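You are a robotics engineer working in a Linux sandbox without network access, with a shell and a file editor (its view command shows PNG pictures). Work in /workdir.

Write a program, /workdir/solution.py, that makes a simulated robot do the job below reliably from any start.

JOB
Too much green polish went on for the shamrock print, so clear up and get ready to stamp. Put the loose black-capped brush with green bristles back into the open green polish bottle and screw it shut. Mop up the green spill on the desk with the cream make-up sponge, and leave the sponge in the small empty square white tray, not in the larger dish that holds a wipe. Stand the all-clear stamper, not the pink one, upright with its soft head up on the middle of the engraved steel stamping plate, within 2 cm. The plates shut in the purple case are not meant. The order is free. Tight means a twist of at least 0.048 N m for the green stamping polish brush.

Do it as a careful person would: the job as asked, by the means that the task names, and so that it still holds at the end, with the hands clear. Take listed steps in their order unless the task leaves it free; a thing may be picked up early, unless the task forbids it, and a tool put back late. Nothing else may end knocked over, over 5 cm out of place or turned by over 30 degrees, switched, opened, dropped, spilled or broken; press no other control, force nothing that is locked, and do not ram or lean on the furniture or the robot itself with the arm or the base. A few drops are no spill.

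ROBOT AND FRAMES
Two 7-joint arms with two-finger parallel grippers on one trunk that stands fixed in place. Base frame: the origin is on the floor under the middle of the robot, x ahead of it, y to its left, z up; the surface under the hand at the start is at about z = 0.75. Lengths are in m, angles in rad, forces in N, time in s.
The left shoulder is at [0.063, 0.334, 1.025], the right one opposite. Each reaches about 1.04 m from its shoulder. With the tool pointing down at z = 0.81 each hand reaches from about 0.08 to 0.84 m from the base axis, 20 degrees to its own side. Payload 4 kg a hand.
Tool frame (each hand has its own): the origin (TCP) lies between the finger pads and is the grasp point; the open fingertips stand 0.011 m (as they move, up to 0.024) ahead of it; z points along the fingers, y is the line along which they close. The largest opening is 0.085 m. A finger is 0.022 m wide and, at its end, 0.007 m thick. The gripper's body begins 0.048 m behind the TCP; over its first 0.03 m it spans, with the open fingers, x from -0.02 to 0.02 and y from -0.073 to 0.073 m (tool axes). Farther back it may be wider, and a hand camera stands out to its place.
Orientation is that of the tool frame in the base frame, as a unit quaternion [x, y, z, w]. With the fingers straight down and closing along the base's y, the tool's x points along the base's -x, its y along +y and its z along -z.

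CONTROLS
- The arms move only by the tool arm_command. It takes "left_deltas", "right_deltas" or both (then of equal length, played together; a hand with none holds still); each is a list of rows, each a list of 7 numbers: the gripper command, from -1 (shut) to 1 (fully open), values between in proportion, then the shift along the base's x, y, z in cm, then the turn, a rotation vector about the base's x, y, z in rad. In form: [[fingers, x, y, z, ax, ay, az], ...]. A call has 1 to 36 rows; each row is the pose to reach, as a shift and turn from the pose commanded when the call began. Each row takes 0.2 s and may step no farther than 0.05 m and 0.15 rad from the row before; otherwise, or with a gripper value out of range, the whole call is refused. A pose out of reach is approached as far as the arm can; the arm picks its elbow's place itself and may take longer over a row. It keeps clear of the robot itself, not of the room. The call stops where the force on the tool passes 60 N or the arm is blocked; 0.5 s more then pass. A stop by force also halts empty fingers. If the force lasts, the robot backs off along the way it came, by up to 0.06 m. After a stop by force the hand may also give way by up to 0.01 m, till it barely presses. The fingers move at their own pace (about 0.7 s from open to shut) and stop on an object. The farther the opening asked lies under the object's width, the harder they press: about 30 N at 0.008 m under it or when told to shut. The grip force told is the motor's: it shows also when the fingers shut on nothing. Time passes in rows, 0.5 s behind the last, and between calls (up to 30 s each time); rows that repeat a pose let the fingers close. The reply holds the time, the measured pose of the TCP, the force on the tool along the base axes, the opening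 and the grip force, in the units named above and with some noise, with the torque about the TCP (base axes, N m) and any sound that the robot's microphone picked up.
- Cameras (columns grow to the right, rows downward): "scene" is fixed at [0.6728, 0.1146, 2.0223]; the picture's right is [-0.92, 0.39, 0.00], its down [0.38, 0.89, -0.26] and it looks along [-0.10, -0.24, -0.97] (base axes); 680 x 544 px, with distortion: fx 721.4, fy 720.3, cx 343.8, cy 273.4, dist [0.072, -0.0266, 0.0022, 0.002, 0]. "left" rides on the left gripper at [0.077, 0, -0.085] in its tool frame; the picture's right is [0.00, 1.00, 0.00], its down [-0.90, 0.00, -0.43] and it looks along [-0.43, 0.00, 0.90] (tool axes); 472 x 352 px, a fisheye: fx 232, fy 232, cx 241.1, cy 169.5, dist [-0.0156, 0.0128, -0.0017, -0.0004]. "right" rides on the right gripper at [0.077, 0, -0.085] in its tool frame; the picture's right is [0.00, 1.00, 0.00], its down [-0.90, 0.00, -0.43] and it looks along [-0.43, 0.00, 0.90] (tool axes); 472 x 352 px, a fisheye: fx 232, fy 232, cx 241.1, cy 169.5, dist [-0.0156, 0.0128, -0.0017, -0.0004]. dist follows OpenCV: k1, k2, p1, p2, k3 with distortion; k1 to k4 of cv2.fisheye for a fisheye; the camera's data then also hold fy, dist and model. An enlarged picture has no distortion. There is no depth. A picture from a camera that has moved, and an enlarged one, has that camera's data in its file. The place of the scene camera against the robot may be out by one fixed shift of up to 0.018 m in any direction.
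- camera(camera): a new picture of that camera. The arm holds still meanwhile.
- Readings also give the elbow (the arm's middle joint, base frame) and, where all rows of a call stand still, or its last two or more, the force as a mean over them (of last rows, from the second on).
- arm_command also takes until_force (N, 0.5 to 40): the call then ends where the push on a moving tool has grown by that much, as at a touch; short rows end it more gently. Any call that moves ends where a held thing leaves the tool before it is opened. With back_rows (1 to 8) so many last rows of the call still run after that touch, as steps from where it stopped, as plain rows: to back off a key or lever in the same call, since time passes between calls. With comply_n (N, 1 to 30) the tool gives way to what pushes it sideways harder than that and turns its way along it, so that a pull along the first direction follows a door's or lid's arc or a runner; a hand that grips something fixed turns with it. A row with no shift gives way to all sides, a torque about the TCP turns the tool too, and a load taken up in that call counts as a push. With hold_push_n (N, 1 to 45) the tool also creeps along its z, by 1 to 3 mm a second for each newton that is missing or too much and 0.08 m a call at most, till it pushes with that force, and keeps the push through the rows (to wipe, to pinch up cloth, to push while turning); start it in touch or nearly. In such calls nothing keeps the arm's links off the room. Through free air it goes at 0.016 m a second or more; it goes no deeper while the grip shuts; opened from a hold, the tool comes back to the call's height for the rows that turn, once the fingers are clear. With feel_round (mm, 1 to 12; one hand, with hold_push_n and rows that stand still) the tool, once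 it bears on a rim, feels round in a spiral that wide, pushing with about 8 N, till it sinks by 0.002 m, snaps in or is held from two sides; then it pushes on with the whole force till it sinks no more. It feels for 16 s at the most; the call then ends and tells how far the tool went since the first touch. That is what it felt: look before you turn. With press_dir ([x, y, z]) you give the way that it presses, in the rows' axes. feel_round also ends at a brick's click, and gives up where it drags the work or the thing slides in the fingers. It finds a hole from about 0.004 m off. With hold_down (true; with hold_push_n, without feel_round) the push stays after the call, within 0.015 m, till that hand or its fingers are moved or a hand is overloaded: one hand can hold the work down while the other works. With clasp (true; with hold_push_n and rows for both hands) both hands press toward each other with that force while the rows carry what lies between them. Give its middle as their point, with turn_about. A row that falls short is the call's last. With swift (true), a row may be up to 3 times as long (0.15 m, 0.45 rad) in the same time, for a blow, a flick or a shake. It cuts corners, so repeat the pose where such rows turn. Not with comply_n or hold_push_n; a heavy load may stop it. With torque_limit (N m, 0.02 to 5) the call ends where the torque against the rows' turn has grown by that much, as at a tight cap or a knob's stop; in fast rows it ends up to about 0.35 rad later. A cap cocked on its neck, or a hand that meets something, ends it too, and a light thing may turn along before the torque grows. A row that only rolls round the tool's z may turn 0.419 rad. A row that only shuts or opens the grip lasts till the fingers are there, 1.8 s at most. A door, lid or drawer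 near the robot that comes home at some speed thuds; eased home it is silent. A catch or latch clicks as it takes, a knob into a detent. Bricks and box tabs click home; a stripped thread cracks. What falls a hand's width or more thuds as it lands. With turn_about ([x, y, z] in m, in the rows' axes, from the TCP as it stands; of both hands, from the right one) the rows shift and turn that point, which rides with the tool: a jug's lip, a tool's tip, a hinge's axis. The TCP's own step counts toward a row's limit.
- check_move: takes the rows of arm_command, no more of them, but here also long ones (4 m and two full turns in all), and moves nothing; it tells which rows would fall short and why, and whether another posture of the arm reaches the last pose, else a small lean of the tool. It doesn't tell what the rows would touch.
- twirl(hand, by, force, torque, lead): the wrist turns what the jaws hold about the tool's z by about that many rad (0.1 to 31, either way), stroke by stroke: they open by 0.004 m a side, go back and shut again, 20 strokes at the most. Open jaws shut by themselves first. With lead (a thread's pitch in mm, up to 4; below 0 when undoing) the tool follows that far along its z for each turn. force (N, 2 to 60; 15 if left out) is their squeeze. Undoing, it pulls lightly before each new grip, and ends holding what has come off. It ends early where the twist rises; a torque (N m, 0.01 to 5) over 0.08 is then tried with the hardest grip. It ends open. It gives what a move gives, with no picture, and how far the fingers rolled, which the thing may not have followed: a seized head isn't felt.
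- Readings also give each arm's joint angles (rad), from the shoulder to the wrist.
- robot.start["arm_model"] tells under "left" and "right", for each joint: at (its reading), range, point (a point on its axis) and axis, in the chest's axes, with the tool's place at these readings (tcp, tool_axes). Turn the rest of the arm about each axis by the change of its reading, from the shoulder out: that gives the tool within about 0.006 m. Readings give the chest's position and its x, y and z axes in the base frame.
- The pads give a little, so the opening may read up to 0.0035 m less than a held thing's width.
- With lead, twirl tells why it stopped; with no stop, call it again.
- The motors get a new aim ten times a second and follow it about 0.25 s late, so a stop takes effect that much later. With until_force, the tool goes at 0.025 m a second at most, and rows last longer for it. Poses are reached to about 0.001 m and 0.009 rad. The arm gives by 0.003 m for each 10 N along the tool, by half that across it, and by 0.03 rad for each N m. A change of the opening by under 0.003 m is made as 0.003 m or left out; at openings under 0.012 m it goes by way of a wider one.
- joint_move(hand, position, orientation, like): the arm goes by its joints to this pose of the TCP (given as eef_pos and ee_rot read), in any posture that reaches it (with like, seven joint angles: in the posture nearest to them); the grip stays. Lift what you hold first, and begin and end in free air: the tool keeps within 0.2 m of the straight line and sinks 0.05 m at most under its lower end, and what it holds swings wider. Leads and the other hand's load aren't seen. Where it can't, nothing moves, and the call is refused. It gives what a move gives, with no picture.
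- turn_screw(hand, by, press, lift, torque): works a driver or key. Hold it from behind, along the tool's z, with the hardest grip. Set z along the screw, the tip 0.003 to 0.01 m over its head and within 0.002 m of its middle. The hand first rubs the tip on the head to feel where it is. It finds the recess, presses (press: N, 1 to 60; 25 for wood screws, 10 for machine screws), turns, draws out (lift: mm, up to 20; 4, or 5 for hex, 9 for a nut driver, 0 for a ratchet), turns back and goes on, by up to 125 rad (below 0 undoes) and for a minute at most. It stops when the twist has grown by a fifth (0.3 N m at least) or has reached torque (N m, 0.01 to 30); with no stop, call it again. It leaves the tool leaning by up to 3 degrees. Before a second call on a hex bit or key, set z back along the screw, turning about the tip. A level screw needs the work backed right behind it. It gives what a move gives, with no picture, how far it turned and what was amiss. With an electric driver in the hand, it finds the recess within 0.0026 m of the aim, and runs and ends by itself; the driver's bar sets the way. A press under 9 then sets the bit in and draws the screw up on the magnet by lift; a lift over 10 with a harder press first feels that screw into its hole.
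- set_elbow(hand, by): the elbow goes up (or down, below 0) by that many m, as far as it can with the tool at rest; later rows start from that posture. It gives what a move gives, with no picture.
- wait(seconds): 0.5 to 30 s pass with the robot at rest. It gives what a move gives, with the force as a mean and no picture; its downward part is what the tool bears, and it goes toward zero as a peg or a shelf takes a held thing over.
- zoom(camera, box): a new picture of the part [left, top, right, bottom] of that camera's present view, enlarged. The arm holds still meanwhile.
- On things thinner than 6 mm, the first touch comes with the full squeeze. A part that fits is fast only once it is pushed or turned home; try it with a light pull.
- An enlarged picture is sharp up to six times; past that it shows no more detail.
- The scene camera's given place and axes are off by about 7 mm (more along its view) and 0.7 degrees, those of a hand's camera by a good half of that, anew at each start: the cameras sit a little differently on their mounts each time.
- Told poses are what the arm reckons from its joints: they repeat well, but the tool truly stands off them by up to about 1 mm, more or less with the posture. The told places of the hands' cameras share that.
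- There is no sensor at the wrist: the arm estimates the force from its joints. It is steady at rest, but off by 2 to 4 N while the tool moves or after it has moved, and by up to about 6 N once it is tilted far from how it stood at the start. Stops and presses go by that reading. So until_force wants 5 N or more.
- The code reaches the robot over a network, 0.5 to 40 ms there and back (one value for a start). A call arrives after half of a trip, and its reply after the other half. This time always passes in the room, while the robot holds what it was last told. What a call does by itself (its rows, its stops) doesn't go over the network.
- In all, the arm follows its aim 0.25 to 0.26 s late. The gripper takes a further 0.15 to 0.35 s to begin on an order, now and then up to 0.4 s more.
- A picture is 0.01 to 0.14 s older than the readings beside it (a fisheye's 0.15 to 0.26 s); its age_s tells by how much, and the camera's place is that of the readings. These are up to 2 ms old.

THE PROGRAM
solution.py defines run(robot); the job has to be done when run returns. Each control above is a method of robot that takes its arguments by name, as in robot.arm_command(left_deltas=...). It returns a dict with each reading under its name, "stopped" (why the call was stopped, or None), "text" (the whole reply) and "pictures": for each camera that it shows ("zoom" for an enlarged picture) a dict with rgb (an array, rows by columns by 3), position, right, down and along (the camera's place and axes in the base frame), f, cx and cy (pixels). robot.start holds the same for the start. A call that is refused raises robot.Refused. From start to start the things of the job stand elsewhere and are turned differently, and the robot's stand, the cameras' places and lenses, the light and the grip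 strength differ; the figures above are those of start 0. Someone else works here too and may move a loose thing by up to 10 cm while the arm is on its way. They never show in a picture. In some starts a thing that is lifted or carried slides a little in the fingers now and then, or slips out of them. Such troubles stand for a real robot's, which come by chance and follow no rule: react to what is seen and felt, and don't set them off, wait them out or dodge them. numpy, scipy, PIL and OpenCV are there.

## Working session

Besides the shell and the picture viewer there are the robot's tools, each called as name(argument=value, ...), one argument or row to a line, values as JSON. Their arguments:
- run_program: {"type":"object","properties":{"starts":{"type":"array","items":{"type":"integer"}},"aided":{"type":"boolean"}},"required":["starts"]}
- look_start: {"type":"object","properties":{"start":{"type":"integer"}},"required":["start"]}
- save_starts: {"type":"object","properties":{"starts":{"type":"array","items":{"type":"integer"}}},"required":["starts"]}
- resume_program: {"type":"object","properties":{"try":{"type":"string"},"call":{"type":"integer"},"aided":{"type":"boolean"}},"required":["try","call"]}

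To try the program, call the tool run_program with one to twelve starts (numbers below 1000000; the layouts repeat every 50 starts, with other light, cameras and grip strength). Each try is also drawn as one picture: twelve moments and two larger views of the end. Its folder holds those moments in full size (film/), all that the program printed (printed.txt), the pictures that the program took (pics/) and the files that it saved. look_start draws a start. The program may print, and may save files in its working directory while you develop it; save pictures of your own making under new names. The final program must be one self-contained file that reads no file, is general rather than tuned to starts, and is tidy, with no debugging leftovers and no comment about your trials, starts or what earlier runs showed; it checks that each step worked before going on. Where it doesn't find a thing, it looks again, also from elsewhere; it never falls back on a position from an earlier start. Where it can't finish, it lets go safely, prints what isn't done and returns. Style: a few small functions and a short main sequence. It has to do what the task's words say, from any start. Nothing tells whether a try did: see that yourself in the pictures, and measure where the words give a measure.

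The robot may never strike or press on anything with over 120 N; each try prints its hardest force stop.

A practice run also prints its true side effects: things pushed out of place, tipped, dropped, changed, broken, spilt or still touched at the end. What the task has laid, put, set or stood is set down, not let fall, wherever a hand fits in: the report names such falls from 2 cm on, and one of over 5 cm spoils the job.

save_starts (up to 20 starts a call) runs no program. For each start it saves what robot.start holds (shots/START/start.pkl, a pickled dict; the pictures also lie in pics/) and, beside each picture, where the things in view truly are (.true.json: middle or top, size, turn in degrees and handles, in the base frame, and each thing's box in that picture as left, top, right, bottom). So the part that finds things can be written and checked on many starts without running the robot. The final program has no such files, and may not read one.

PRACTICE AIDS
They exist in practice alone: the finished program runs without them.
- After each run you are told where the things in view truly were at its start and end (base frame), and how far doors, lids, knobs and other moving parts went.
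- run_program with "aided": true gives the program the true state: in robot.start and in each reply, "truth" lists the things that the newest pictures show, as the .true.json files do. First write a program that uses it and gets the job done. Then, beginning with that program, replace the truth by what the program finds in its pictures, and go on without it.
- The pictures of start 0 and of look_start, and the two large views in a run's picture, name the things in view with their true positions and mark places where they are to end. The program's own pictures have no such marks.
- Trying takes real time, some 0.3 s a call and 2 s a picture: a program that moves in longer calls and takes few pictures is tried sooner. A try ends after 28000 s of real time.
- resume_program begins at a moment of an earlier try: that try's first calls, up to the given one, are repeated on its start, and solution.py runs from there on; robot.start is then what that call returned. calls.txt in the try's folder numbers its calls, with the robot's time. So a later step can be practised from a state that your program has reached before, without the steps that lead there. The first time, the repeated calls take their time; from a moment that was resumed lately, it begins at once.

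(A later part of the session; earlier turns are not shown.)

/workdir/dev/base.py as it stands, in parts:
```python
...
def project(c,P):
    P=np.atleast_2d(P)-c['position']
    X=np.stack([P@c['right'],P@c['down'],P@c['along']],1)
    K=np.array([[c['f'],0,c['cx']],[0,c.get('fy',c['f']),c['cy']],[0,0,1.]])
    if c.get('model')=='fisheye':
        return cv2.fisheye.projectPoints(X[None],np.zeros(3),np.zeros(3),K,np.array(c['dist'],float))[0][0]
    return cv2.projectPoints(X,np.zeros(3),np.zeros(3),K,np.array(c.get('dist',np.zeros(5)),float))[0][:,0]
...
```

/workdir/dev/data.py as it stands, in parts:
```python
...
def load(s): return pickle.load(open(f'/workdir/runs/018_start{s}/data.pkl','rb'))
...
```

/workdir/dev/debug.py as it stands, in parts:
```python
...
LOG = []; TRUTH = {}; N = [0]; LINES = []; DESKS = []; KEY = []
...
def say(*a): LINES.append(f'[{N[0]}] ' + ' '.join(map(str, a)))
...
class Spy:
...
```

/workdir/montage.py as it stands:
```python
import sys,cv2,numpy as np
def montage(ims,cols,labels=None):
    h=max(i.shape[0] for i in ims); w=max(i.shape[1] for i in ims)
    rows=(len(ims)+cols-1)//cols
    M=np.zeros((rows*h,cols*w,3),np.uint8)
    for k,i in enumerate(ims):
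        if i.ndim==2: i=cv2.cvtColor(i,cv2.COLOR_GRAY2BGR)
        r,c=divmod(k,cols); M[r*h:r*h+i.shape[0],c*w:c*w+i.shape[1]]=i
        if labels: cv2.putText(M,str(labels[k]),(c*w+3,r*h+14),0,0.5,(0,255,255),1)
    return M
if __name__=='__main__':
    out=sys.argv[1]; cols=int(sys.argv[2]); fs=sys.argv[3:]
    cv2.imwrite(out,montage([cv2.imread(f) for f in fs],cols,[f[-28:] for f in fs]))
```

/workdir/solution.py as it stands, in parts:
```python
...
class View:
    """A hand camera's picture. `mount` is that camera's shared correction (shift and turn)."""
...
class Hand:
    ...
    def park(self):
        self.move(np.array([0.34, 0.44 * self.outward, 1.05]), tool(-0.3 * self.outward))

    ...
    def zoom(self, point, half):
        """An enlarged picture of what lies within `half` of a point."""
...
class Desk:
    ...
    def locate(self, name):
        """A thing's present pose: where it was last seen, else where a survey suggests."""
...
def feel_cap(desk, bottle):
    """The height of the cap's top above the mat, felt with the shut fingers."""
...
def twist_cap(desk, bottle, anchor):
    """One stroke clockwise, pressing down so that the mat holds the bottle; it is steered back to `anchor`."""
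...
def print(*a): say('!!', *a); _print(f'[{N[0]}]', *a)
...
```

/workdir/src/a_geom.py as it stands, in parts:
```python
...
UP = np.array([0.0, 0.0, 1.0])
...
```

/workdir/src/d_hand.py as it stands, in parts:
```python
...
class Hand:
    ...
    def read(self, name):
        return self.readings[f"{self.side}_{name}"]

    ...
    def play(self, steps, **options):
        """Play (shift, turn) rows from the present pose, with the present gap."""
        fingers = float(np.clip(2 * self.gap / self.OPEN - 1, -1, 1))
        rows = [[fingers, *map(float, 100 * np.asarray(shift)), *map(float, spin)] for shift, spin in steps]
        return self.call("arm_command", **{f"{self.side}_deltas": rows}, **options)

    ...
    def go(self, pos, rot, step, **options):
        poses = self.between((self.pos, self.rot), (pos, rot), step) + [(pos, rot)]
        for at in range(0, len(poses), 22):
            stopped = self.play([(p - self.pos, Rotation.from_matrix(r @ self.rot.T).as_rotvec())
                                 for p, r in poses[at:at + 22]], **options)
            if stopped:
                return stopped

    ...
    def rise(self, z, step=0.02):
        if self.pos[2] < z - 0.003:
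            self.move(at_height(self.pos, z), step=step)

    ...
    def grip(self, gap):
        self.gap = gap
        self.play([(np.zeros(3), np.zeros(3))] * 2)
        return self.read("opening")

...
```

run_program(
  starts=[0,1,2,5],
  aided=true,
)

```text
start 0: the program ran to its end; ended at 954 s after 572 calls; force stops 0; side effects: polish green tipped; polish green was pushed out of place; picture: runs/021_start0/film.png
truly, at the start (base frame, m): stamping polish bottle middle [0.778, -0.204, 0.768], turned 81.0 degrees; make-up sponge middle [0.41, 0.14, 0.761]; bead tray middle [0.444, -0.398, 0.755], turned -135.0 degrees; nail stamper middle [0.745, -0.282, 0.777], turned 9.0 degrees; spring stamping plate middle [0.668, -0.117, 0.753], turned -128.0 degrees; thirty second key middle [0.585, -0.585, 0.829], slid to -0.0 (shut 0.0, open 0.002); emery board middle [0.588, -0.51, 0.752], turned 0.0 degrees; nail curing lamp middle [0.61, -0.63, 0.789], turned -90.0 degrees; sixty second key middle [0.585, -0.675, 0.829], slid to -0.0 (shut 0.0, open 0.002); small glass cup middle [0.72, -0.375, 0.765], turned -90.0 degrees; clean-up brush middle [0.765, -0.409, 0.754], turned -86.0 degrees; polish mixer switch middle [0.814, -0.426, 0.794], slid to 0.0 (shut 0.0, open 0.009); wipe dish middle [0.64, 0.185, 0.754], turned -86.0 degrees; lint-free wipe middle [0.645, 0.182, 0.755], its own corners [[0.609, 0.211, 0.755], [0.619, 0.152, 0.755], [0.68, 0.154, 0.755], [0.67, 0.213, 0.755]], 100% lying open; flowered table mat middle [0.655, -0.1, 0.751], turned -90.0 degrees; green stamping polish brush middle [0.661, -0.125, 0.762], turned 115.0 degrees
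truly, at the end (base frame, m): stamping polish bottle middle [0.632, -0.072, 0.765], turned -117.0 degrees; make-up sponge middle [0.443, -0.398, 0.765]; bead tray middle [0.444, -0.398, 0.755], turned -135.0 degrees; nail stamper middle [0.668, -0.116, 0.779], turned 9.0 degrees; spring stamping plate middle [0.668, -0.117, 0.753], turned -128.0 degrees; thirty second key middle [0.585, -0.585, 0.829], slid to -0.0 (shut 0.0, open 0.002); emery board middle [0.588, -0.51, 0.752], turned 0.0 degrees; sixty second key middle [0.585, -0.675, 0.829], slid to -0.0 (shut 0.0, open 0.002); purple stand practice nail middle [0.37, -0.72, 0.766], turned -90.0 degrees; small hand towel middle [0.613, 0.338, 0.753], its own corners [[0.513, 0.441, 0.753], [0.507, 0.244, 0.753], [0.706, 0.238, 0.753], [0.712, 0.435, 0.753]], 100% lying open; nail curing lamp middle [0.61, -0.63, 0.789], turned -90.0 degrees; gold stand practice nail middle [0.45, -0.72, 0.766], turned -90.0 degrees; blue stand practice nail middle [0.37, -0.78, 0.766], turned -90.0 degrees
truly, parts that move: thirty second key slides from 0 (shut) to 2 (open) mm: -0 at the start, -0 to -0 on the way, -0 at the end; sixty second key slides from 0 (shut) to 2 (open) mm: -0 at the start, -0 to -0 on the way, -0 at the end; polish mixer switch slides from 0 (shut) to 9 (open) mm: 0 at the start, 0 to 0 on the way, 0 at the end; remover pump lid turns from 0 (shut) to 150 (open) degrees: 0.1 at the start, 0.1 to 0.1 on the way, 0.1 at the end; plate case lid turns from 0 (shut) to 110 (open) degrees: -0 at the start, -0 to -0 on the way, -0 at the end; polish mixer cup slides from 0 (shut) to 3 (open) mm: -0 at the start, -0 to -0 on the way, -0 at the end
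[190] close_bottle: the bottle is gone from its place
[270] close_bottle: the left hand can't reach [ 0.62 -0.06  1.  ]
[312] close_bottle: the brush can't be found
[355] close_bottle: the brush can't be found
[432] close_bottle: the brush can't be found
[476] close_bottle: the brush can't be found
[518] close_bottle: the brush can't be found
[561] close_bottle: the brush can't be found
[572] Not done: the polish screwed shut (the brush can't be found).

start 1: the program ran to its end; ended at 607 s after 338 calls; force stops 0; side effects: none; picture: runs/021_start1/film.png
truly, at the start (base frame, m): stamping polish bottle middle [0.687, -0.229, 0.768], turned 2.0 degrees; make-up sponge middle [0.51, 0.19, 0.761]; bead tray middle [0.463, -0.366, 0.755], turned 77.0 degrees; nail stamper middle [0.678, -0.059, 0.777], turned -160.0 degrees; spring stamping plate middle [0.768, -0.067, 0.753], turned -128.0 degrees; emery board middle [0.688, -0.46, 0.752], turned 0.0 degrees; thirty second key middle [0.685, -0.535, 0.829], slid to -0.0 (shut 0.0, open 0.002); green stamping polish brush middle [0.761, -0.075, 0.762], turned 116.0 degrees; flowered table mat middle [0.755, -0.05, 0.751], turned -90.0 degrees; small glass cup middle [0.82, -0.325, 0.765], turned -90.0 degrees
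truly, at the end (base frame, m): stamping polish bottle middle [0.696, -0.231, 0.768], turned 140.0 degrees; make-up sponge middle [0.463, -0.366, 0.765]; bead tray middle [0.463, -0.366, 0.755], turned 77.0 degrees; nail stamper middle [0.772, -0.065, 0.779], turned -159.0 degrees; spring stamping plate middle [0.772, -0.064, 0.753], turned -128.0 degrees; purple stand practice nail middle [0.47, -0.67, 0.766], turned -90.0 degrees; thirty second key middle [0.685, -0.535, 0.829], slid to -0.0 (shut 0.0, open 0.002); gold stand practice nail middle [0.55, -0.67, 0.766], turned -90.0 degrees; blue stand practice nail middle [0.47, -0.73, 0.766], turned -90.0 degrees; sixty second key middle [0.685, -0.625, 0.829], slid to -0.0 (shut 0.0, open 0.002)
truly, parts that move: thirty second key slides from 0 (shut) to 2 (open) mm: -0 at the start, -0 to -0 on the way, -0 at the end; sixty second key slides from 0 (shut) to 2 (open) mm: -0 at the start, -0 to -0 on the way, -0 at the end; remover pump lid turns from 0 (shut) to 150 (open) degrees: 0.1 at the start, 0.1 to 0.1 on the way, 0.1 at the end; polish mixer switch slides from 0 (shut) to 9 (open) mm: 0 at the start, 0 to 0 on the way, 0 at the end; polish mixer cup slides from 0 (shut) to 3 (open) mm: -0 at the start, -0 to -0 on the way, -0 at the end
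[158] close_bottle: stopped in row 13 (right hand): the held thing left the tool; the commanded pose is now the measured one
[163] close_bottle: the right hand can't reach [ 0.72 -0.12  0.95]

start 2: the program ran to its end; ended at 932 s after 557 calls; force stops 0; side effects: polish green tipped; polish green was pushed out of place; picture: runs/021_start2/film.png
truly, at the start (base frame, m): stamping polish bottle middle [0.66, -0.298, 0.768], turned 64.0 degrees; make-up sponge middle [0.51, 0.14, 0.761]; bead tray middle [0.433, -0.259, 0.755], turned -166.0 degrees; nail stamper middle [0.627, -0.203, 0.777], turned -70.0 degrees; spring stamping plate middle [0.768, -0.117, 0.753], turned -128.0 degrees; green stamping polish brush middle [0.761, -0.125, 0.762], turned 116.0 degrees; flowered table mat middle [0.755, -0.1, 0.751], turned -90.0 degrees; wipe dish middle [0.74, 0.185, 0.754], turned -86.0 degrees; lint-free wipe middle [0.745, 0.182, 0.755], its own corners [[0.709, 0.211, 0.755], [0.719, 0.152, 0.755], [0.78, 0.154, 0.755], [0.77, 0.213, 0.755]], 100% lying open; emery board middle [0.688, -0.51, 0.752], turned 0.0 degrees; thirty second key middle [0.685, -0.585, 0.829], slid to -0.0 (shut 0.0, open 0.002); small glass cup middle [0.82, -0.375, 0.765], turned -90.0 degrees; small hand towel middle [0.712, 0.338, 0.753], its own corners [[0.613, 0.442, 0.753], [0.607, 0.244, 0.753], [0.806, 0.238, 0.753], [0.812, 0.435, 0.753]], 100% lying open
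truly, at the end (base frame, m): stamping polish bottle middle [0.704, -0.076, 0.765], turned -121.0 degrees; make-up sponge middle [0.434, -0.259, 0.765]; bead tray middle [0.433, -0.259, 0.755], turned -166.0 degrees; nail stamper middle [0.769, -0.118, 0.779], turned -69.0 degrees; spring stamping plate middle [0.768, -0.117, 0.753], turned -128.0 degrees; purple stand practice nail middle [0.47, -0.72, 0.766], turned -90.0 degrees; thirty second key middle [0.685, -0.585, 0.829], slid to -0.0 (shut 0.0, open 0.002)
truly, parts that move: thirty second key slides from 0 (shut) to 2 (open) mm: -0 at the start, -0 to -0 on the way, -0 at the end; remover pump lid turns from 0 (shut) to 150 (open) degrees: 0.1 at the start, 0.1 to 0.1 on the way, 0.1 at the end; polish mixer switch slides from 0 (shut) to 9 (open) mm: 0 at the start, 0 to 0 on the way, 0 at the end; polish mixer cup slides from 0 (shut) to 3 (open) mm: -0 at the start, -0 to -0 on the way, -0 at the end; sixty second key slides from 0 (shut) to 2 (open) mm: -0 at the start, -0 to -0 on the way, -0 at the end
[197] close_bottle: the brush can't be seen in the fingers
[202] close_bottle: the right hand can't reach [ 0.68 -0.07  0.85]
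[297] close_bottle: the brush can't be found
[339] close_bottle: the brush can't be found
[415] close_bottle: the brush can't be found
[457] close_bottle: the brush can't be found
[499] close_bottle: the brush can't be found
[541] close_bottle: the brush can't be found
[552] let_go: the right hand can't reach [ 0.76 -0.12  0.95]
[557] Not done: the polish screwed shut (the brush can't be found).

start 5: the program ran to its end; ended at 849 s after 503 calls; force stops 0; side effects: polish green tipped; polish green was pushed out of place; picture: runs/021_start5/film.png
truly, at the start (base frame, m): stamping polish bottle middle [0.769, -0.28, 0.768], turned -164.0 degrees; make-up sponge middle [0.46, 0.09, 0.761]; bead tray middle [0.331, -0.244, 0.755], turned 48.0 degrees; nail stamper middle [0.819, -0.086, 0.777], turned -122.0 degrees; spring stamping plate middle [0.718, -0.167, 0.753], turned -128.0 degrees; thirty second key middle [0.635, -0.635, 0.829], slid to -0.0 (shut 0.0, open 0.002); emery board middle [0.638, -0.56, 0.752], turned 0.0 degrees; small glass cup middle [0.77, -0.425, 0.765], turned -90.0 degrees; green stamping polish brush middle [0.711, -0.175, 0.762], turned 115.0 degrees; nail curing lamp middle [0.66, -0.68, 0.789], turned -90.0 degrees; flowered table mat middle [0.705, -0.15, 0.751], turned -90.0 degrees; wipe dish middle [0.69, 0.135, 0.754], turned -86.0 degrees; lint-free wipe middle [0.695, 0.132, 0.755], its own corners [[0.659, 0.161, 0.755], [0.669, 0.102, 0.755], [0.73, 0.104, 0.755], [0.72, 0.163, 0.755]], 100% lying open; sixty second key middle [0.635, -0.725, 0.829], slid to -0.0 (shut 0.0, open 0.002); clean-up brush middle [0.816, -0.459, 0.754], turned -86.0 degrees; remover pump lid middle [0.807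, 0.14, 0.849], turned to 0.1 degrees (shut 0.0, open 150.0)
truly, at the end (base frame, m): stamping polish bottle middle [0.66, -0.119, 0.765], turned -114.0 degrees; make-up sponge middle [0.334, -0.243, 0.765]; bead tray middle [0.331, -0.244, 0.755], turned 48.0 degrees; nail stamper middle [0.717, -0.168, 0.779], turned -121.0 degrees; spring stamping plate middle [0.718, -0.167, 0.753], turned -128.0 degrees; thirty second key middle [0.635, -0.635, 0.829], slid to -0.0 (shut 0.0, open 0.002); emery board middle [0.638, -0.56, 0.752], turned 0.0 degrees; purple stand practice nail middle [0.42, -0.77, 0.766], turned -90.0 degrees
truly, parts that move: thirty second key slides from 0 (shut) to 2 (open) mm: -0 at the start, -0 to -0 on the way, -0 at the end; sixty second key slides from 0 (shut) to 2 (open) mm: -0 at the start, -0 to -0 on the way, -0 at the end; remover pump lid turns from 0 (shut) to 150 (open) degrees: 0.1 at the start, 0.1 to 0.1 on the way, 0.1 at the end; polish mixer switch slides from 0 (shut) to 9 (open) mm: 0 at the start, 0 to 0 on the way, 0 at the end; plate case lid turns from 0 (shut) to 110 (open) degrees: -0 at the start, -0 to -0 on the way, -0 at the end; polish mixer cup slides from 0 (shut) to 3 (open) mm: -0 at the start, -0 to -0 on the way, -0 at the end
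[178] close_bottle: the brush can't be seen in the fingers
[216] close_bottle: the left hand can't reach [ 0.62 -0.06  1.  ]
[262] close_bottle: the brush can't be found
[304] close_bottle: the brush can't be found
[380] close_bottle: the brush can't be found
[406] close_bottle: the left hand can't reach [ 0.62 -0.06  1.  ]
[450] close_bottle: the brush can't be found
[492] close_bottle: the brush can't be found
[503] Not done: the polish screwed shut (the brush can't be found).
```

```bash
cd /workdir; for s in 0 2 5; do echo == $s; awk -F'[][]' '$2>=130 && $2<=222' runs/021_start$s/debug.txt | cut -c1-230 | head -24; done; echo == 1;  awk -F'[][]' '$2>=130' runs/021_start1/debug.txt | cut -c1-200
```

```text
== 0
[131] marks mm2 0.0
[143] close tray [[-0.0, 0.1]]  1.2s
[147] close sponge [[-0.1, 0.6]]  0.6s
[151] close bottle [[0.5, -0.1]]  1.8s
[155] close brush [[1.2, 0.8]]  1.1s
[160] take brush [ 0.6693 -0.1172  0.7795] heading -135 lean 0 0.0156 30.0 [ 0.5  1.1  0.3  1.  -0.3  1.1 -2.5]
[163] lower short by 0.1 [-0.7  0.4] [-1.0, 0.4, 1.2] [ 0.4  1.  -0.1  1.2  0.1  1.  -1. ]
[170] close brush [[-0.2, 0.9]]  1.2s
[175] take brush [ 0.5953 -0.0511  0.7765] heading -30 lean 55 0.0153 30.2 [ 1.3  1.1  0.6  1.6  0.8  0.6 -2.2]
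[182] see off [ 0.4 -1.3 31.8] axis [-0.0239 -0.0806 -0.9965] mouth [ 0.7767 -0.2033  0.7833] cover [0.74, 0.69] [0.778, -0.204, 0.768] [0.779, -0.204, 0.837] 0
[185] see off [-0.1  0.4 12.1] axis [ 0.0238  0.0177 -0.9996] mouth [ 0.7771 -0.2027  0.7831] cover [0.7, 0.73] [0.778, -0.204, 0.768] [0.777, -0.204, 0.817] 5
[186] lower short by 4.7 [ 0.7 -0.4] [-1.4, 0.3, 7.7] [-0.3  1.  -0.6  1.4 -0.1  0.3 -2.2]
[187] ** TRUTH bottle moved [0.778, -0.205, 0.769] -> [0.778, -0.204, 0.797] tilt 4
[190] !! close_bottle: the bottle is gone from its place
[191] ** TRUTH bottle moved [0.778, -0.204, 0.802] -> [0.778, -0.204, 0.83] tilt 4
[192] ** TRUTH bottle moved [0.778, -0.204, 0.83] -> [0.639, -0.079, 0.833] tilt 89
[193] ** TRUTH bottle moved [0.639, -0.079, 0.833] -> [0.631, -0.073, 0.834] tilt 91
[194] ** TRUTH bottle moved [0.631, -0.073, 0.834] -> [0.632, -0.072, 0.765] tilt 93
[194] lower short by 3.6 [1.  0.6] [0.0, -1.6, 7.5] [ 1.3  1.2  0.7  1.6  0.6  0.5 -2.1]
[206] close bottle []  0.0s
== 2
[137] close tray [[-0.1, -0.6]]  1.1s
[141] close sponge [[-1.0, -1.3]]  0.6s
[145] close bottle [[1.0, -0.8]]  2.9s
[149] close brush [[1.4, -0.5]]  1.1s
[154] take brush [ 0.7683 -0.1195  0.7805] heading -135 lean 5 0.0156 36.1 [ 0.3  1.3  0.2  0.4 -0.2  1.3 -2.6]
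[157] lower short by 0.9 [ 0.2 -0.1] [0.4, 1.4, 1.6] [ 0.3  1.2 -0.1  0.6 -0.   1.4 -0.9]
[164] close brush [[0.5, 0.2]]  1.0s
[169] take brush [ 0.6808 -0.0681  0.7765] heading -29 lean 55 0.0152 36.3 [ 1.2  1.2  0.7  1.4  0.6  0.5 -2. ]
[176] see off [ 3.2  2.8 33. ] axis [ 0.0407  0.0657 -0.997 ] mouth [ 0.6622 -0.2967  0.7825] cover [0.84, 0.78] [0.66, -0.298, 0.768] [0.662, -0.298, 0.838] 0
[179] see off [-0.6 -2.6 11.3] axis [-0.045  -0.0805 -0.9957] mouth [ 0.6597 -0.2972  0.7838] cover [0.85, 0.82] [0.66, -0.298, 0.768] [0.66, -0.299, 0.817] 4
[182] see off [-0.7  0.9 12. ] axis [-0.0127 -0.0142 -0.9998] mouth [ 0.6596 -0.2983  0.7829] cover [0.85, 0.84] [0.66, -0.298, 0.768] [0.659, -0.298, 0.817] 1
[184] lower short by 8.9 [0.2 0.5] [1.9, 3.0, 0.7] [-0.6  0.9 -0.7  1.8 -0.1  0.2 -2.1]
[187] see off [-0.3 -0.1  9.9] axis [-0.0161 -0.0004 -0.9999] mouth [ 0.6602 -0.2976  0.7833] cover [0.85, 0.86] [0.66, -0.298, 0.768] [0.66, -0.299, 0.815] 1
[189] lower short by 8.2 [ 0.7 -0.2] [1.1, 0.8, 1.2] [-0.6  0.9 -0.7  1.8 -0.1  0.2 -2.1]
[192] see off [ 0.3 -0.6 10.6] axis [-0.0064  0.0038 -1.    ] mouth [ 0.6612 -0.2971  0.7845] cover [0.82, 0.86] [0.662, -0.297, 0.768] [0.662, -0.299, 0.817] 1
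[194] lower short by 6.6 [1.4 0.3] [0.5, 1.6, -2.4] [-0.6  0.9 -0.7  1.8 -0.1  0.2 -2. ]
[195] ** TRUTH bottle moved [0.663, -0.298, 0.772] -> [0.663, -0.298, 0.804] tilt 1
[197] !! close_bottle: the brush can't be seen in the fingers
[198] ** TRUTH bottle moved [0.663, -0.298, 0.803] -> [0.663, -0.298, 0.828] tilt 1
[199] ** TRUTH bottle moved [0.663, -0.298, 0.828] -> [0.72, -0.115, 0.834] tilt 88
[200] ** TRUTH bottle moved [0.72, -0.115, 0.834] -> [0.721, -0.101, 0.834] tilt 90
[201] ** TRUTH bottle moved [0.721, -0.101, 0.834] -> [0.718, -0.092, 0.83] tilt 90
[202] !! close_bottle: the right hand can't reach [ 0.68 -0.07  0.85]
[203] ** TRUTH bottle moved [0.716, -0.094, 0.832] -> [0.715, -0.09, 0.816] tilt 90
== 5
[131] close tray [[-0.5, -1.0]]  1.4s
[135] close sponge [[-1.4, -1.6]]  0.7s
[139] close bottle [[1.0, -1.1]]  2.6s
[143] close brush [[0.1, -0.0]]  1.1s
[148] take brush [ 0.7183 -0.168   0.7795] heading -135 lean 0 0.0154 36.0 [ 0.3  1.2  0.3  0.8 -0.3  1.2 -2.5]
[151] lower short by -0.3 [-0.4 -0.2] [0.7, 0.5, 0.6] [ 0.3  1.  -0.1  1.   0.1  1.1 -0.9]
[158] close brush [[0.3, -0.7]]  0.9s
[163] take brush [ 0.6437 -0.1027  0.7765] heading -30 lean 55 0.0154 35.5 [ 1.2  1.2  0.8  1.6  0.7  0.4 -2.1]
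[170] see off [ 0.5 -1.3 33.5] axis [-0.003   0.0067 -1.    ] mouth [ 0.7692 -0.2794  0.784 ] cover [0.79, 0.71] [0.769, -0.28, 0.768] [0.77, -0.281, 0.839] 0
[173] see off [ 0.2  0.4 11.4] axis [-0.0073 -0.0032 -1.    ] mouth [ 0.7692 -0.2792  0.7839] cover [0.78, 0.72] [0.769, -0.28, 0.768] [0.77, -0.28, 0.817] 0
[174] lower short by 4.1 [0.6 0.6] [-1.2, 0.5, 6.9] [-0.4  1.  -0.5  1.4 -0.1  0.4 -2.2]
[175] ** TRUTH bottle moved [0.77, -0.28, 0.768] -> [0.77, -0.281, 0.799] tilt 0
[178] !! close_bottle: the brush can't be seen in the fingers
[179] ** TRUTH bottle moved [0.77, -0.279, 0.802] -> [0.77, -0.279, 0.829] tilt 0
[180] ** TRUTH bottle moved [0.77, -0.279, 0.829] -> [0.69, -0.146, 0.839] tilt 88
[181] ** TRUTH bottle moved [0.69, -0.146, 0.839] -> [0.68, -0.127, 0.832] tilt 89
[183] ** TRUTH bottle moved [0.681, -0.125, 0.833] -> [0.681, -0.121, 0.824] tilt 90
[184] lower short by 59.5 [-0.5  3.2] [2.0, -0.1, 0.2] [ 1.2  1.1  0.8  1.7  0.7  0.4 -2. ]
[185] ** TRUTH bottle moved [0.68, -0.121, 0.819] -> [0.66, -0.119, 0.765] tilt 93
[196] close bottle []  0.0s
[216] !! close_bottle: the left hand can't reach [ 0.62 -0.06  1.  ]
[218] survey bottle [[4.0, 0.5]]  1.1s
[222] close bottle [[2.6, -1.5]]  1.7s
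== 1
[138] close tray [[0.4, -0.2]]  1.4s
[142] close sponge [[-0.2, -0.7]]  0.6s
[146] close bottle [[1.1, -0.6]]  2.6s
[150] close brush [[1.5, -0.0]]  1.2s
[156] take brush [ 0.7674 -0.0702  0.7814] heading -135 lean 10 0.0156 23.9 [ 0.4  1.3  0.2  0.6 -0.3  1.2 -2.6]
[158] ** arm_command stopped in row 13 (right hand): the held thing left the tool; the commanded pose is now the measured one [] [0.7239, -0.1184, 0.7925]
[158] !! close_bottle: stopped in row 13 (right hand): the held thing left the tool; the commanded pose is now the measured one
[163] !! close_bottle: the right hand can't reach [ 0.72 -0.12  0.95]
[172] close bottle [[0.8, -0.4]]  2.0s
[176] close brush [[0.2, 0.5]]  1.1s
[181] take brush [ 0.7198 -0.1201  0.7775] heading -57 lean 0 0.0153 23.7 [ 0.4  1.2  0.2  0.7 -0.2  1.3 -1.2]
[184] lower short by 0.6 [-0.6 -0.2] [1.1, -0.5, 2.4] [ 0.3  1.1  0.   1.  -0.   1.1 -0.3]
[191] close brush [[0.1, -0.0]]  0.9s
[196] take brush [ 0.6691 -0.144   0.7765] heading -0 lean 55 0.0153 24.3 [ 0.9  1.1  0.6  2.  -0.2 -0.6 -0.7]
[203] see off [ 1.7 -0.1 32.2] axis [ 0.0014 -0.0403 -0.9992] mouth [ 0.6862 -0.2288  0.7835] cover [0.83, 0.6] [0.687, -0.229, 0.768] [0.689, -0.229, 0.838] 0
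[206] see off [-0.5 -0.  12.1] axis [-0.0018 -0.0394 -0.9992] mouth [ 0.6861 -0.2289  0.7834] cover [0.83, 0.56] [0.687, -0.229, 0.768] [0.686, -0.229, 0.818] 0
[208] lower short by 3.7 [0.9 0.4] [0.2, 0.6, 7.1] [-0.3  0.9 -0.5  1.7 -0.6  0.2 -1.8]
[219] close bottle [[0.6, -0.2]] (57.4, [0.76, 0.808], 128.0) 0.8s
[223] close bottle [[0.6, 0.1]] (58.6, [0.76, 0.808], 128.0) 0.7s
[228] felt 55.5
[233] take bottle [ 0.6886 -0.2289  0.813 ] heading 140 lean 0 0.016 24.2 [-0.2  1.2 -0.9  1.   0.8  1.3  1.8]
[234] stroke end [0.6933, -0.2275, 0.811] [-1.8, 0.2, 23.1] 23.8
[242] close bottle [[1.4, -0.7]] (57.3, [0.758, 0.806], 240.0) 1.0s
[247] felt 53.9
[252] take bottle [ 0.6954 -0.2277  0.813 ] heading 140 lean 0 0.016 23.8 [-0.1  1.1 -0.8  1.   0.7  1.3  1.9]
[253] stroke end [0.696, -0.227, 0.8086] [2.1, 0.9, 22.5] 23.5
[261] close bottle [[0.7, -0.6]] (55.1, [0.756, 0.804], 337.0) 1.2s
[267] felt 52.0
[272] take bottle [ 0.6977 -0.2276  0.813 ] heading 140 lean 0 0.0163 23.7 [-0.1  1.1 -0.7  0.9  0.6  1.3  2. ]
[273] stroke end [0.6962, -0.2298, 0.8087] [1.2, -2.3, 24.2] 23.6
[281] close bottle [[0.4, 0.2]] (54.7, [0.756, 0.804], 309.0) 1.1s
[287] felt 51.8
[292] close plate [[0.5, -0.9]]  6.5s
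[296] close stamper [[0.2, -0.2]]  0.1s
[301] take stamper [ 0.6776 -0.0598  0.784 ] heading 21 lean 10 0.032 24.1 [ 0.3  1.  -0.2  1.1  0.3  0.9 -0.2]
[304] lower short by 1.6 [0.4 0.4] [1.2, -1.1, 3.2] [ 0.3  1.3 -0.3  0.6  0.3  1.2 -0.1]
[311] close plate [[0.5, -0.4]]  8.3s
[315] close stamper [[1.3, -0.6]]  0.1s
[319] close tray [[0.4, -0.2]]  1.4s
[323] close sponge [[-0.4, -0.6]]  0.6s
[327] close bottle [[1.1, -0.4]] (55.9, [0.756, 0.804], 309.0) 1.0s
[331] close plate [[1.0, -0.4]]  7.7s
[335] close stamper [[0.8, -0.6]]  0.1s
```

```bash
cd /workdir; grep -h "TRUTH" runs/021_start*/debug.txt | awk -F'[][]' '$2<150' | head; grep -h "marks" runs/021_start*/debug.txt | awk '{printf "%s ", $4} END {print ""}'; cat src/a_geom.py src/b_view.py src/d_hand.py | sed 's/^        self.lens.*$//' > dev/base.py; cp dev/base.py solution.py; cat >> solution.py <<'E'
np.set_printoptions(precision=1, suppress=True)
def run(robot):
    h = Hand(robot, 'right', dict(robot.start), None); h.gap = 0
    def truth():
        return [(t['centre'], t['tilt']) for t in h.readings['truth'] if 'green stamping' in t['name'] or (t['name'] == 'stamping polish bottle' and t['centre'][0] < 0.8)]
    p0, rot = h.pos, h.rot
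    print(truth(), h.read('wrist_force'))
    goal = p0 + [0.0007, -0.0009, -0.038]
    for k in range(2):
        st = h.go(goal, rot, 0.005, until_force=7)
        print(st, (h.pos - p0) * 1000, h.read('wrist_force'), truth())
    for k in range(3):
        h.play([(-0.002 * UP, np.zeros(3))] * 2)
        print((h.pos - p0) * 1000, h.read('wrist_force'), truth())
        if h.read('wrist_force')[2] > 8: break
    h.grip(0.036); print(truth())
    h.rise(0.88); print(truth())
E
```

```text
1678.75 453.0 72.75 13.0 0.0 0.0 1710.25 296.0 34.25 0.0 0.0 1689.75 308.75 54.0 22.25 0.0 0.0 1722.25 318.25 74.0 0.0 0.0 
```

resume_program(
  try="021_start2",
  call=182,
  aided=true,
)

```text
start 2: the program ran to its end; ended at 339 s after 8 calls; force stops 0; side effects: none; picture: runs/022_start2/film.png
truly, at the start (base frame, m): stamping polish bottle middle [0.66, -0.298, 0.768], turned 64.0 degrees; make-up sponge middle [0.51, 0.14, 0.761]; bead tray middle [0.433, -0.259, 0.755], turned -166.0 degrees; nail stamper middle [0.627, -0.203, 0.777], turned -70.0 degrees; spring stamping plate middle [0.768, -0.117, 0.753], turned -128.0 degrees; green stamping polish brush middle [0.761, -0.125, 0.762], turned 116.0 degrees; flowered table mat middle [0.755, -0.1, 0.751], turned -90.0 degrees; wipe dish middle [0.74, 0.185, 0.754], turned -86.0 degrees; lint-free wipe middle [0.745, 0.182, 0.755], its own corners [[0.709, 0.211, 0.755], [0.719, 0.152, 0.755], [0.78, 0.154, 0.755], [0.77, 0.213, 0.755]], 100% lying open; emery board middle [0.688, -0.51, 0.752], turned 0.0 degrees; thirty second key middle [0.685, -0.585, 0.829], slid to -0.0 (shut 0.0, open 0.002); small glass cup middle [0.82, -0.375, 0.765], turned -90.0 degrees; small hand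 towel middle [0.712, 0.338, 0.753], its own corners [[0.613, 0.442, 0.753], [0.607, 0.244, 0.753], [0.806, 0.238, 0.753], [0.812, 0.435, 0.753]], 100% lying open
truly, at the end (base frame, m): stamping polish bottle middle [0.662, -0.3, 0.768], turned 63.0 degrees; make-up sponge middle [0.434, -0.259, 0.765]; bead tray middle [0.433, -0.259, 0.755], turned -166.0 degrees; nail stamper middle [0.627, -0.203, 0.777], turned -70.0 degrees; spring stamping plate middle [0.768, -0.117, 0.753], turned -128.0 degrees; green stamping polish brush middle [0.666, -0.299, 0.784], turned -140.0 degrees; flowered table mat middle [0.755, -0.1, 0.751], turned -90.0 degrees; scraper card middle [0.805, 0.048, 0.752], turned -12.0 degrees; small glass cup middle [0.82, -0.375, 0.765], turned -90.0 degrees; emery board middle [0.688, -0.51, 0.752], turned 0.0 degrees; clean-up brush middle [0.866, -0.409, 0.754], turned -86.0 degrees; lint-free wipe middle [0.745, 0.182, 0.755], its own corners [[0.709, 0.211, 0.755], [0.719, 0.152, 0.755], [0.78, 0.154, 0.755], [0.77, 0.213, 0.755]], 100% lying open; wipe dish middle [0.74, 0.185, 0.754], turned -86.0 degrees; thirty second key middle [0.685, -0.585, 0.829], slid to -0.0 (shut 0.0, open 0.002); polish mixer switch middle [0.914, -0.426, 0.794], slid to 0.0 (shut 0.0, open 0.009); remover pump lid middle [0.857, 0.19, 0.849], turned to 0.1 degrees (shut 0.0, open 150.0)
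truly, parts that move: thirty second key slides from 0 (shut) to 2 (open) mm: -0 at the start, -0 to -0 on the way, -0 at the end; remover pump lid turns from 0 (shut) to 150 (open) degrees: 0.1 at the start, 0.1 to 0.1 on the way, 0.1 at the end; polish mixer switch slides from 0 (shut) to 9 (open) mm: 0 at the start, 0 to 0 on the way, 0 at the end; polish mixer cup slides from 0 (shut) to 3 (open) mm: -0 at the start, -0 to -0 on the way, -0 at the end; sixty second key slides from 0 (shut) to 2 (open) mm: -0 at the start, -0 to -0 on the way, -0 at the end; plate case lid turns from 0 (shut) to 110 (open) degrees: -0 at the start, -0 to -0 on the way, -0 at the end
[([0.66, -0.298, 0.768], 0), ([0.659, -0.298, 0.817], 1)] [2.9, 2.1, -0.9]
stopped in row 8 (right hand): the force on the tool changed by as much as was asked; the commanded pose now lies on the row's line, as far along as the tool got [  0.4  -0.5 -28.7] [1.9, 2.2, 0.8] [([0.66, -0.298, 0.768], 0), ([0.66, -0.299, 0.788], 1)]
stopped in row 3 (right hand): the force on the tool changed by as much as was asked; the commanded pose now lies on the row's line, as far along as the tool got [  1.1   0.1 -29. ] [1.1, 2.3, 0.3] [([0.661, -0.297, 0.768], 0), ([0.661, -0.298, 0.788], 1)]
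[  1.4   0.  -29.2] [0.6, 2.7, 2.8] [([0.661, -0.297, 0.768], 0), ([0.661, -0.298, 0.788], 1)]
[  1.9  -0.2 -29.3] [-0.1, 2.6, 5.6] [([0.662, -0.297, 0.768], 0), ([0.662, -0.298, 0.788], 1)]
[  2.   -0.2 -29.4] [0.4, 2.7, 8.3] [([0.662, -0.297, 0.768], 0), ([0.662, -0.298, 0.788], 2)]
[([0.662, -0.3, 0.768], 0), ([0.664, -0.298, 0.784], 3)]
[([0.662, -0.3, 0.768], 0), ([0.666, -0.299, 0.784], 3)]
```

```bash
cd /workdir; ls runs/022_start2/film runs/022_start2/pics | head -40; python - <<'E'
import cv2
im=cv2.imread('runs/022_start2/film.png'); print(im.shape)
cv2.imwrite('view/a.png',im[600:,:])
E
```

```text
runs/022_start2/film:
00_0s.png
01_24s.png
02_39s.png
03_60s.png
04_105s.png
05_133s.png
06_155s.png
07_184s.png
08_216s.png
09_258s.png
10_292s.png
11_339s.png

runs/022_start2/pics:
212_zoom.json
212_zoom.png
(1000, 1280, 3)
```

View /workdir/view/a.png

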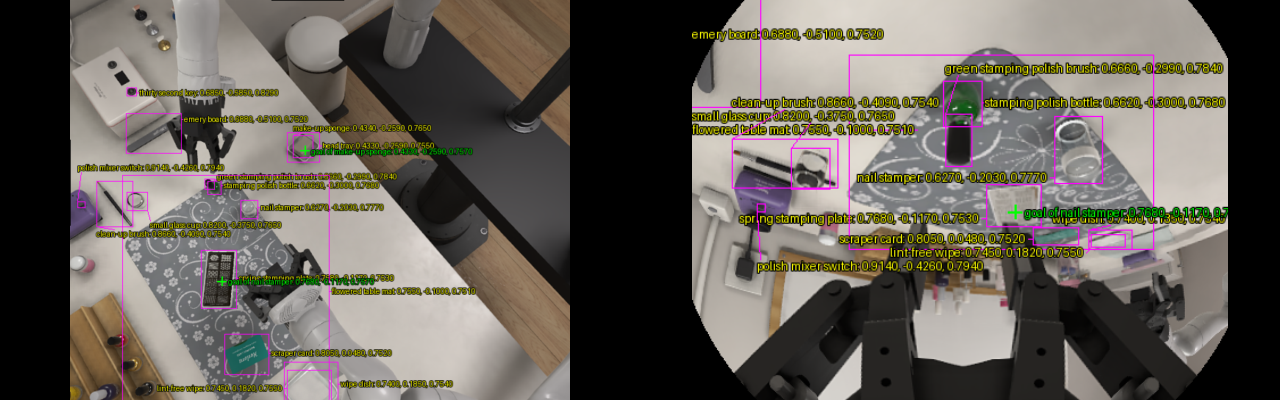

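```bash
cd /workdir; cp dev/base.py solution.py; cat >> solution.py <<'E'
np.set_printoptions(precision=1, suppress=True)
def run(robot):
    h = Hand(robot, 'right', dict(robot.start), None); h.gap = 0
    L = [e for e in __import__('pickle').load(open('/workdir/runs/021_start2/log.pkl', 'rb')) if e[0] == 'insert'][0]
    def truth():
        return [(t['centre'], t['tilt']) for t in h.readings['truth'] if 'green stamping' in t['name'] or (t['name'] == 'stamping polish bottle' and t['centre'][0] < 0.8)]
    def snap(k):
        for side, i in (('right', 0), ('left', 1)):
            p = robot.camera(camera=side)['pictures'][side]
            u, v = View(p, L[1][i][1]).project(np.array([0.66, -0.298, 0.785])); s = 30 if i else 45
            z = robot.zoom(camera=side, box=[int(u - s), int(v - s), int(u + s), int(v + s)])['pictures']['zoom']
            cv2.imwrite(f'snap{k}{side}.png', cv2.resize(z['rgb'][..., ::-1], (400, 400)))
    p0, rot = h.pos, h.rot
    goal = p0 + [0.0007, -0.0009, -0.038]
    st = h.go(goal, rot, 0.005, until_force=7)
    print((h.pos - p0) * 1000, h.read('wrist_force'), truth()); snap(0)
    down = -UP
    st = h.play([(np.zeros(3), np.zeros(3))] * 3, hold_push_n=8, feel_round=3, press_dir=[0, 0, -1])
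    print(st, h.readings['text'][:400]); print((h.pos - p0) * 1000, h.read('wrist_force'), truth()); snap(1)
    h.grip(0.036); print(truth())
    h.rise(0.88); print(truth()); snap(2)
E
```

```text
(no output)
```

resume_program(
  try="021_start2",
  call=182,
  aided=true,
)

```text
start 2: the program ran to its end; ended at 354 s after 17 calls; force stops 0; side effects: none; picture: runs/023_start2/film.png
truly, at the start (base frame, m): stamping polish bottle middle [0.66, -0.298, 0.768], turned 64.0 degrees; make-up sponge middle [0.51, 0.14, 0.761]; bead tray middle [0.433, -0.259, 0.755], turned -166.0 degrees; nail stamper middle [0.627, -0.203, 0.777], turned -70.0 degrees; spring stamping plate middle [0.768, -0.117, 0.753], turned -128.0 degrees; green stamping polish brush middle [0.761, -0.125, 0.762], turned 116.0 degrees; flowered table mat middle [0.755, -0.1, 0.751], turned -90.0 degrees; wipe dish middle [0.74, 0.185, 0.754], turned -86.0 degrees; lint-free wipe middle [0.745, 0.182, 0.755], its own corners [[0.709, 0.211, 0.755], [0.719, 0.152, 0.755], [0.78, 0.154, 0.755], [0.77, 0.213, 0.755]], 100% lying open; emery board middle [0.688, -0.51, 0.752], turned 0.0 degrees; thirty second key middle [0.685, -0.585, 0.829], slid to -0.0 (shut 0.0, open 0.002); small glass cup middle [0.82, -0.375, 0.765], turned -90.0 degrees; small hand towel middle [0.712, 0.338, 0.753], its own corners [[0.613, 0.442, 0.753], [0.607, 0.244, 0.753], [0.806, 0.238, 0.753], [0.812, 0.435, 0.753]], 100% lying open
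truly, at the end (base frame, m): stamping polish bottle middle [0.659, -0.3, 0.768], turned 70.0 degrees; make-up sponge middle [0.434, -0.259, 0.765]; bead tray middle [0.433, -0.259, 0.755], turned -166.0 degrees; nail stamper middle [0.627, -0.203, 0.777], turned -70.0 degrees; spring stamping plate middle [0.768, -0.117, 0.753], turned -128.0 degrees; green stamping polish brush middle [0.659, -0.3, 0.784], turned -141.0 degrees; flowered table mat middle [0.755, -0.1, 0.751], turned -90.0 degrees; scraper card middle [0.805, 0.048, 0.752], turned -12.0 degrees; small glass cup middle [0.82, -0.375, 0.765], turned -90.0 degrees; emery board middle [0.688, -0.51, 0.752], turned 0.0 degrees; clean-up brush middle [0.866, -0.409, 0.754], turned -86.0 degrees; lint-free wipe middle [0.745, 0.182, 0.755], its own corners [[0.709, 0.211, 0.755], [0.719, 0.152, 0.755], [0.78, 0.154, 0.755], [0.77, 0.213, 0.755]], 100% lying open; wipe dish middle [0.74, 0.185, 0.754], turned -86.0 degrees; thirty second key middle [0.685, -0.585, 0.829], slid to -0.0 (shut 0.0, open 0.002); polish mixer switch middle [0.914, -0.426, 0.794], slid to 0.0 (shut 0.0, open 0.009); remover pump bottle middle [0.861, 0.19, 0.8], turned -90.0 degrees
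truly, parts that move: thirty second key slides from 0 (shut) to 2 (open) mm: -0 at the start, -0 to -0 on the way, -0 at the end; polish mixer switch slides from 0 (shut) to 9 (open) mm: 0 at the start, 0 to 0 on the way, 0 at the end
[  1.2   0.1 -29.8] [1.0, 2.7, -0.9] [([0.661, -0.298, 0.772], 1), ([0.661, -0.299, 0.787], 1)]
None clock: 349.2
left_eef_pos: [0.6613, -0.0484, 0.8854]
left_ee_rot: [0.614, -0.61, 0.355, 0.352]
left_wrist_force: [-0.7, 0.1, 2.2]
left_mean force: [-0.49, -0.24, 1.83]
left_moment: [0.46, -0.07, 0.01]
left_opening: 0.0851
left_grip_force: 0.1
left_joint angles: [-0.243, 1.766, -1.963, 1.173, 1.199, 1.058, 0.817]
left_elbow: [0.458, 0.443, 0.9488]
right_eef_pos: [0.6448, -0.3124, 0.8094]
right_ee_r
[ -0.3  -1.3 -33.8] [3.2, -1.0, 9.2] [([0.659, -0.3, 0.768], 0), ([0.659, -0.3, 0.783], 0)]
[([0.659, -0.3, 0.768], 0), ([0.659, -0.3, 0.784], 0)]
[([0.659, -0.3, 0.768], 0), ([0.659, -0.3, 0.784], 0)]
```

```bash
cd /workdir; d=$(ls -d runs/*_start2 | tail -1); python - $d <<'E'
import sys,cv2,numpy as np
from montage import montage
d=sys.argv[1]
ims=[(255*(cv2.imread(f'{d}/snap{k}{s}.png')/255)**0.6).astype(np.uint8) for s in('left','right') for k in range(3)]
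cv2.imwrite('view/a.png',montage(ims,3))
E
```

```text
(no output)
```

View /workdir/view/a.png

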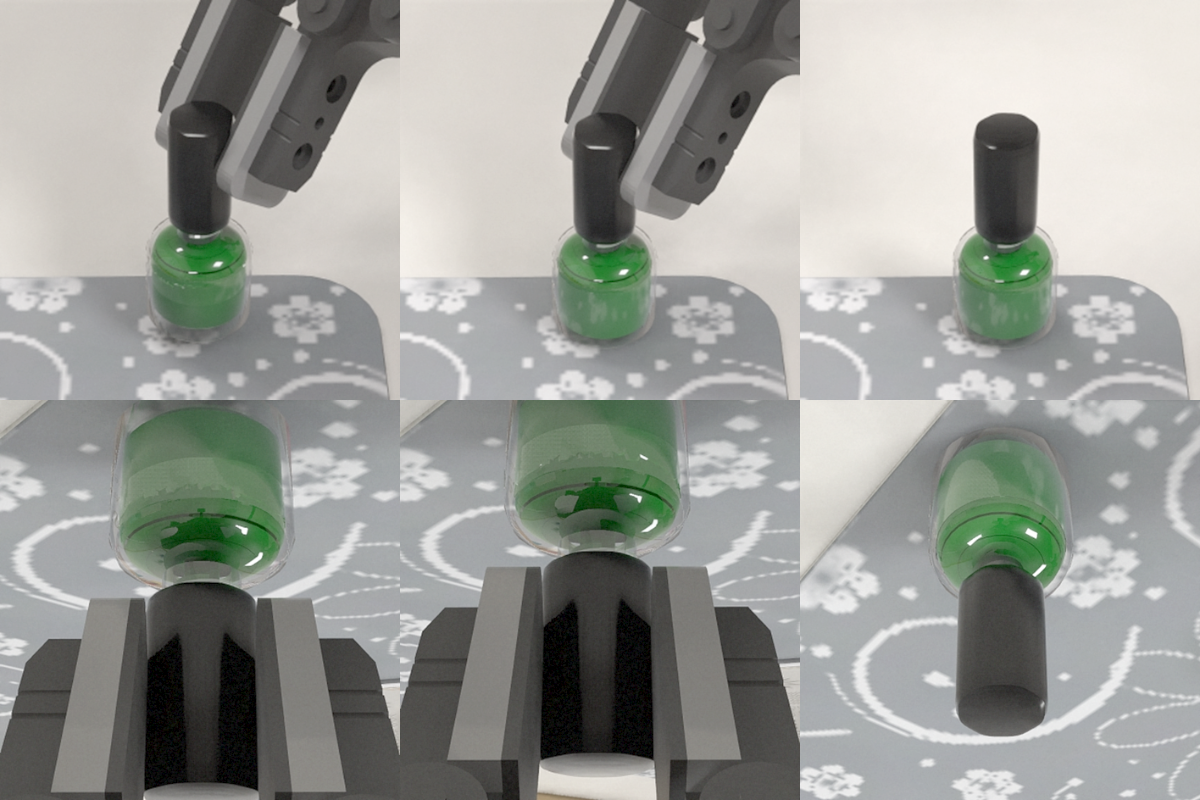

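```bash
cd /workdir; cat > dev/resume.py <<'E'


# ================= resume harness
def resumed(robot, run, upto, held=None, gap=0.085):
    """A Desk as it stood in an earlier try, from that try's log."""
    import glob
    old = [e for e in pickle.load(open(glob.glob(f'/workdir/runs/{run}/log.pkl')[0], 'rb')) if e[-1] <= upto]
    start = dict(robot.start); start['pictures'] = {s: robot.camera(camera=s)['pictures'][s] for s in ('left', 'right')}
    spy = Spy(robot); spy.start = start
    desk = Desk(spy); N[0] = upto + 2
    shots = [e for e in old if e[0] == 'survey'][-1][2]
    desk.mounts[0], desk.mounts[1] = shots[0][1], shots[-1][1]
    desk.views = [View(p, desk.mounts[int(i >= len(shots) / 2)]) for i, (p, m) in enumerate(shots)]
    for e in old:
        if e[0] == 'find' and e[5]: desk.known[e[1]] = e[5][0].copy()
    TRUTH.update(old[-1][-2])
    desk.held, desk.right.gap = held, gap
    return desk
def run(robot):
    try: experiment(robot)
    except Exception: print(traceback.format_exc())
    finally:
        open('debug.txt', 'w').write('\n'.join(LINES) + '\n')
        pickle.dump(LOG, open('log.pkl', 'wb'))
def both(): return [(TRUTH[n]['centre'], TRUTH[n].get('tilt')) for n in ('bottle', 'brush')]
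E
cat > exp.sh <<'E'
#!/bin/sh
cd /workdir; cat src/?_*.py dev/debug.py dev/resume.py - > solution.py; python -m py_compile solution.py
E
chmod +x exp.sh; cat > last.sh <<'E'
#!/bin/sh
cd /workdir; d=$(ls -d runs/* | tail -1); echo $d; cut -c1-${1:-200} $d/debug.txt
E
chmod +x last.sh; ./exp.sh <<'E'
def experiment(robot):
    desk = resumed(robot, '021_start2', 182, gap=0.036)
    del desk.known['brush']
    desk.left.park()
    h = desk.right
    anchor = bottle = desk.locate('bottle'); say(both())
    feel_cap(desk, bottle); say(both())
    for k in range(2):
        twist_cap(desk, bottle, anchor); say(both())
        bottle = desk.locate('bottle'); feel_cap(desk, bottle)
E
```

```text
(no output)
```

resume_program(
  try="022_start2",
  call=190,
  aided=true,
)

```text
start 2: the program ran to its end; ended at 412 s after 50 calls; force stops 0; side effects: none; picture: runs/024_start2/film.png
truly, at the start (base frame, m): stamping polish bottle middle [0.66, -0.298, 0.768], turned 64.0 degrees; make-up sponge middle [0.51, 0.14, 0.761]; bead tray middle [0.433, -0.259, 0.755], turned -166.0 degrees; nail stamper middle [0.627, -0.203, 0.777], turned -70.0 degrees; spring stamping plate middle [0.768, -0.117, 0.753], turned -128.0 degrees; green stamping polish brush middle [0.761, -0.125, 0.762], turned 116.0 degrees; flowered table mat middle [0.755, -0.1, 0.751], turned -90.0 degrees; wipe dish middle [0.74, 0.185, 0.754], turned -86.0 degrees; lint-free wipe middle [0.745, 0.182, 0.755], its own corners [[0.709, 0.211, 0.755], [0.719, 0.152, 0.755], [0.78, 0.154, 0.755], [0.77, 0.213, 0.755]], 100% lying open; emery board middle [0.688, -0.51, 0.752], turned 0.0 degrees; thirty second key middle [0.685, -0.585, 0.829], slid to -0.0 (shut 0.0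, open 0.002); small glass cup middle [0.82, -0.375, 0.765], turned -90.0 degrees; small hand towel middle [0.712, 0.338, 0.753], its own corners [[0.613, 0.442, 0.753], [0.607, 0.244, 0.753], [0.806, 0.238, 0.753], [0.812, 0.435, 0.753]], 100% lying open
truly, at the end (base frame, m): stamping polish bottle middle [0.662, -0.3, 0.768], turned 63.0 degrees; make-up sponge middle [0.434, -0.259, 0.765]; bead tray middle [0.433, -0.259, 0.755], turned -166.0 degrees; nail stamper middle [0.627, -0.203, 0.777], turned -70.0 degrees; spring stamping plate middle [0.768, -0.117, 0.753], turned -128.0 degrees; green stamping polish brush middle [0.666, -0.299, 0.784], turned -140.0 degrees; small glass cup middle [0.82, -0.375, 0.765], turned -90.0 degrees; emery board middle [0.688, -0.51, 0.752], turned 0.0 degrees; flowered table mat middle [0.755, -0.1, 0.751], turned -90.0 degrees; clean-up brush middle [0.866, -0.409, 0.754], turned -86.0 degrees; polish mixer switch middle [0.914, -0.426, 0.794], slid to 0.0 (shut 0.0, open 0.009); polish mixer middle [0.95, -0.43, 0.772], turned -90.0 degrees; nail stamper middle [0.98, -0.315, 0.775], turned -90.0 degrees; nail curing lamp middle [0.71, -0.63, 0.789], turned -90.0 degrees; red stamping polish brush middle [0.99, -0.128, 0.786], turned -75.0 degrees; stamping polish bottle middle [0.99, -0.128, 0.775], turned -75.0 degrees
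truly, parts that move: thirty second key slides from 0 (shut) to 2 (open) mm: -0 at the start, -0 to -0 on the way, -0 at the end; polish mixer switch slides from 0 (shut) to 9 (open) mm: 0 at the start, 0 to 0 on the way, 0 at the end; polish mixer cup slides from 0 (shut) to 3 (open) mm: -0 at the start, -0 to -0 on the way, -0 at the end; sixty second key slides from 0 (shut) to 2 (open) mm: -0 at the start, -0 to -0 on the way, -0 at the end; remover pump lid turns from 0 (shut) to 150 (open) degrees: 0.1 at the start, 0.1 to 0.1 on the way, 0.1 at the end
[232] Traceback (most recent call last):
  File "solution.py", line 1131, in run
    try: experiment(robot)
         ~~~~~~~~~~^^^^^^^
  File "solution.py", line 1142, in experiment
    anchor = bottle = desk.locate('bottle'); say(both())
                      ~~~~~~~~~~~^^^^^^^^^^
  File "solution.py", line 598, in locate
    raise Trouble(f"the {name} can't be found")
<run_path>.Trouble: the bottle can't be found
```

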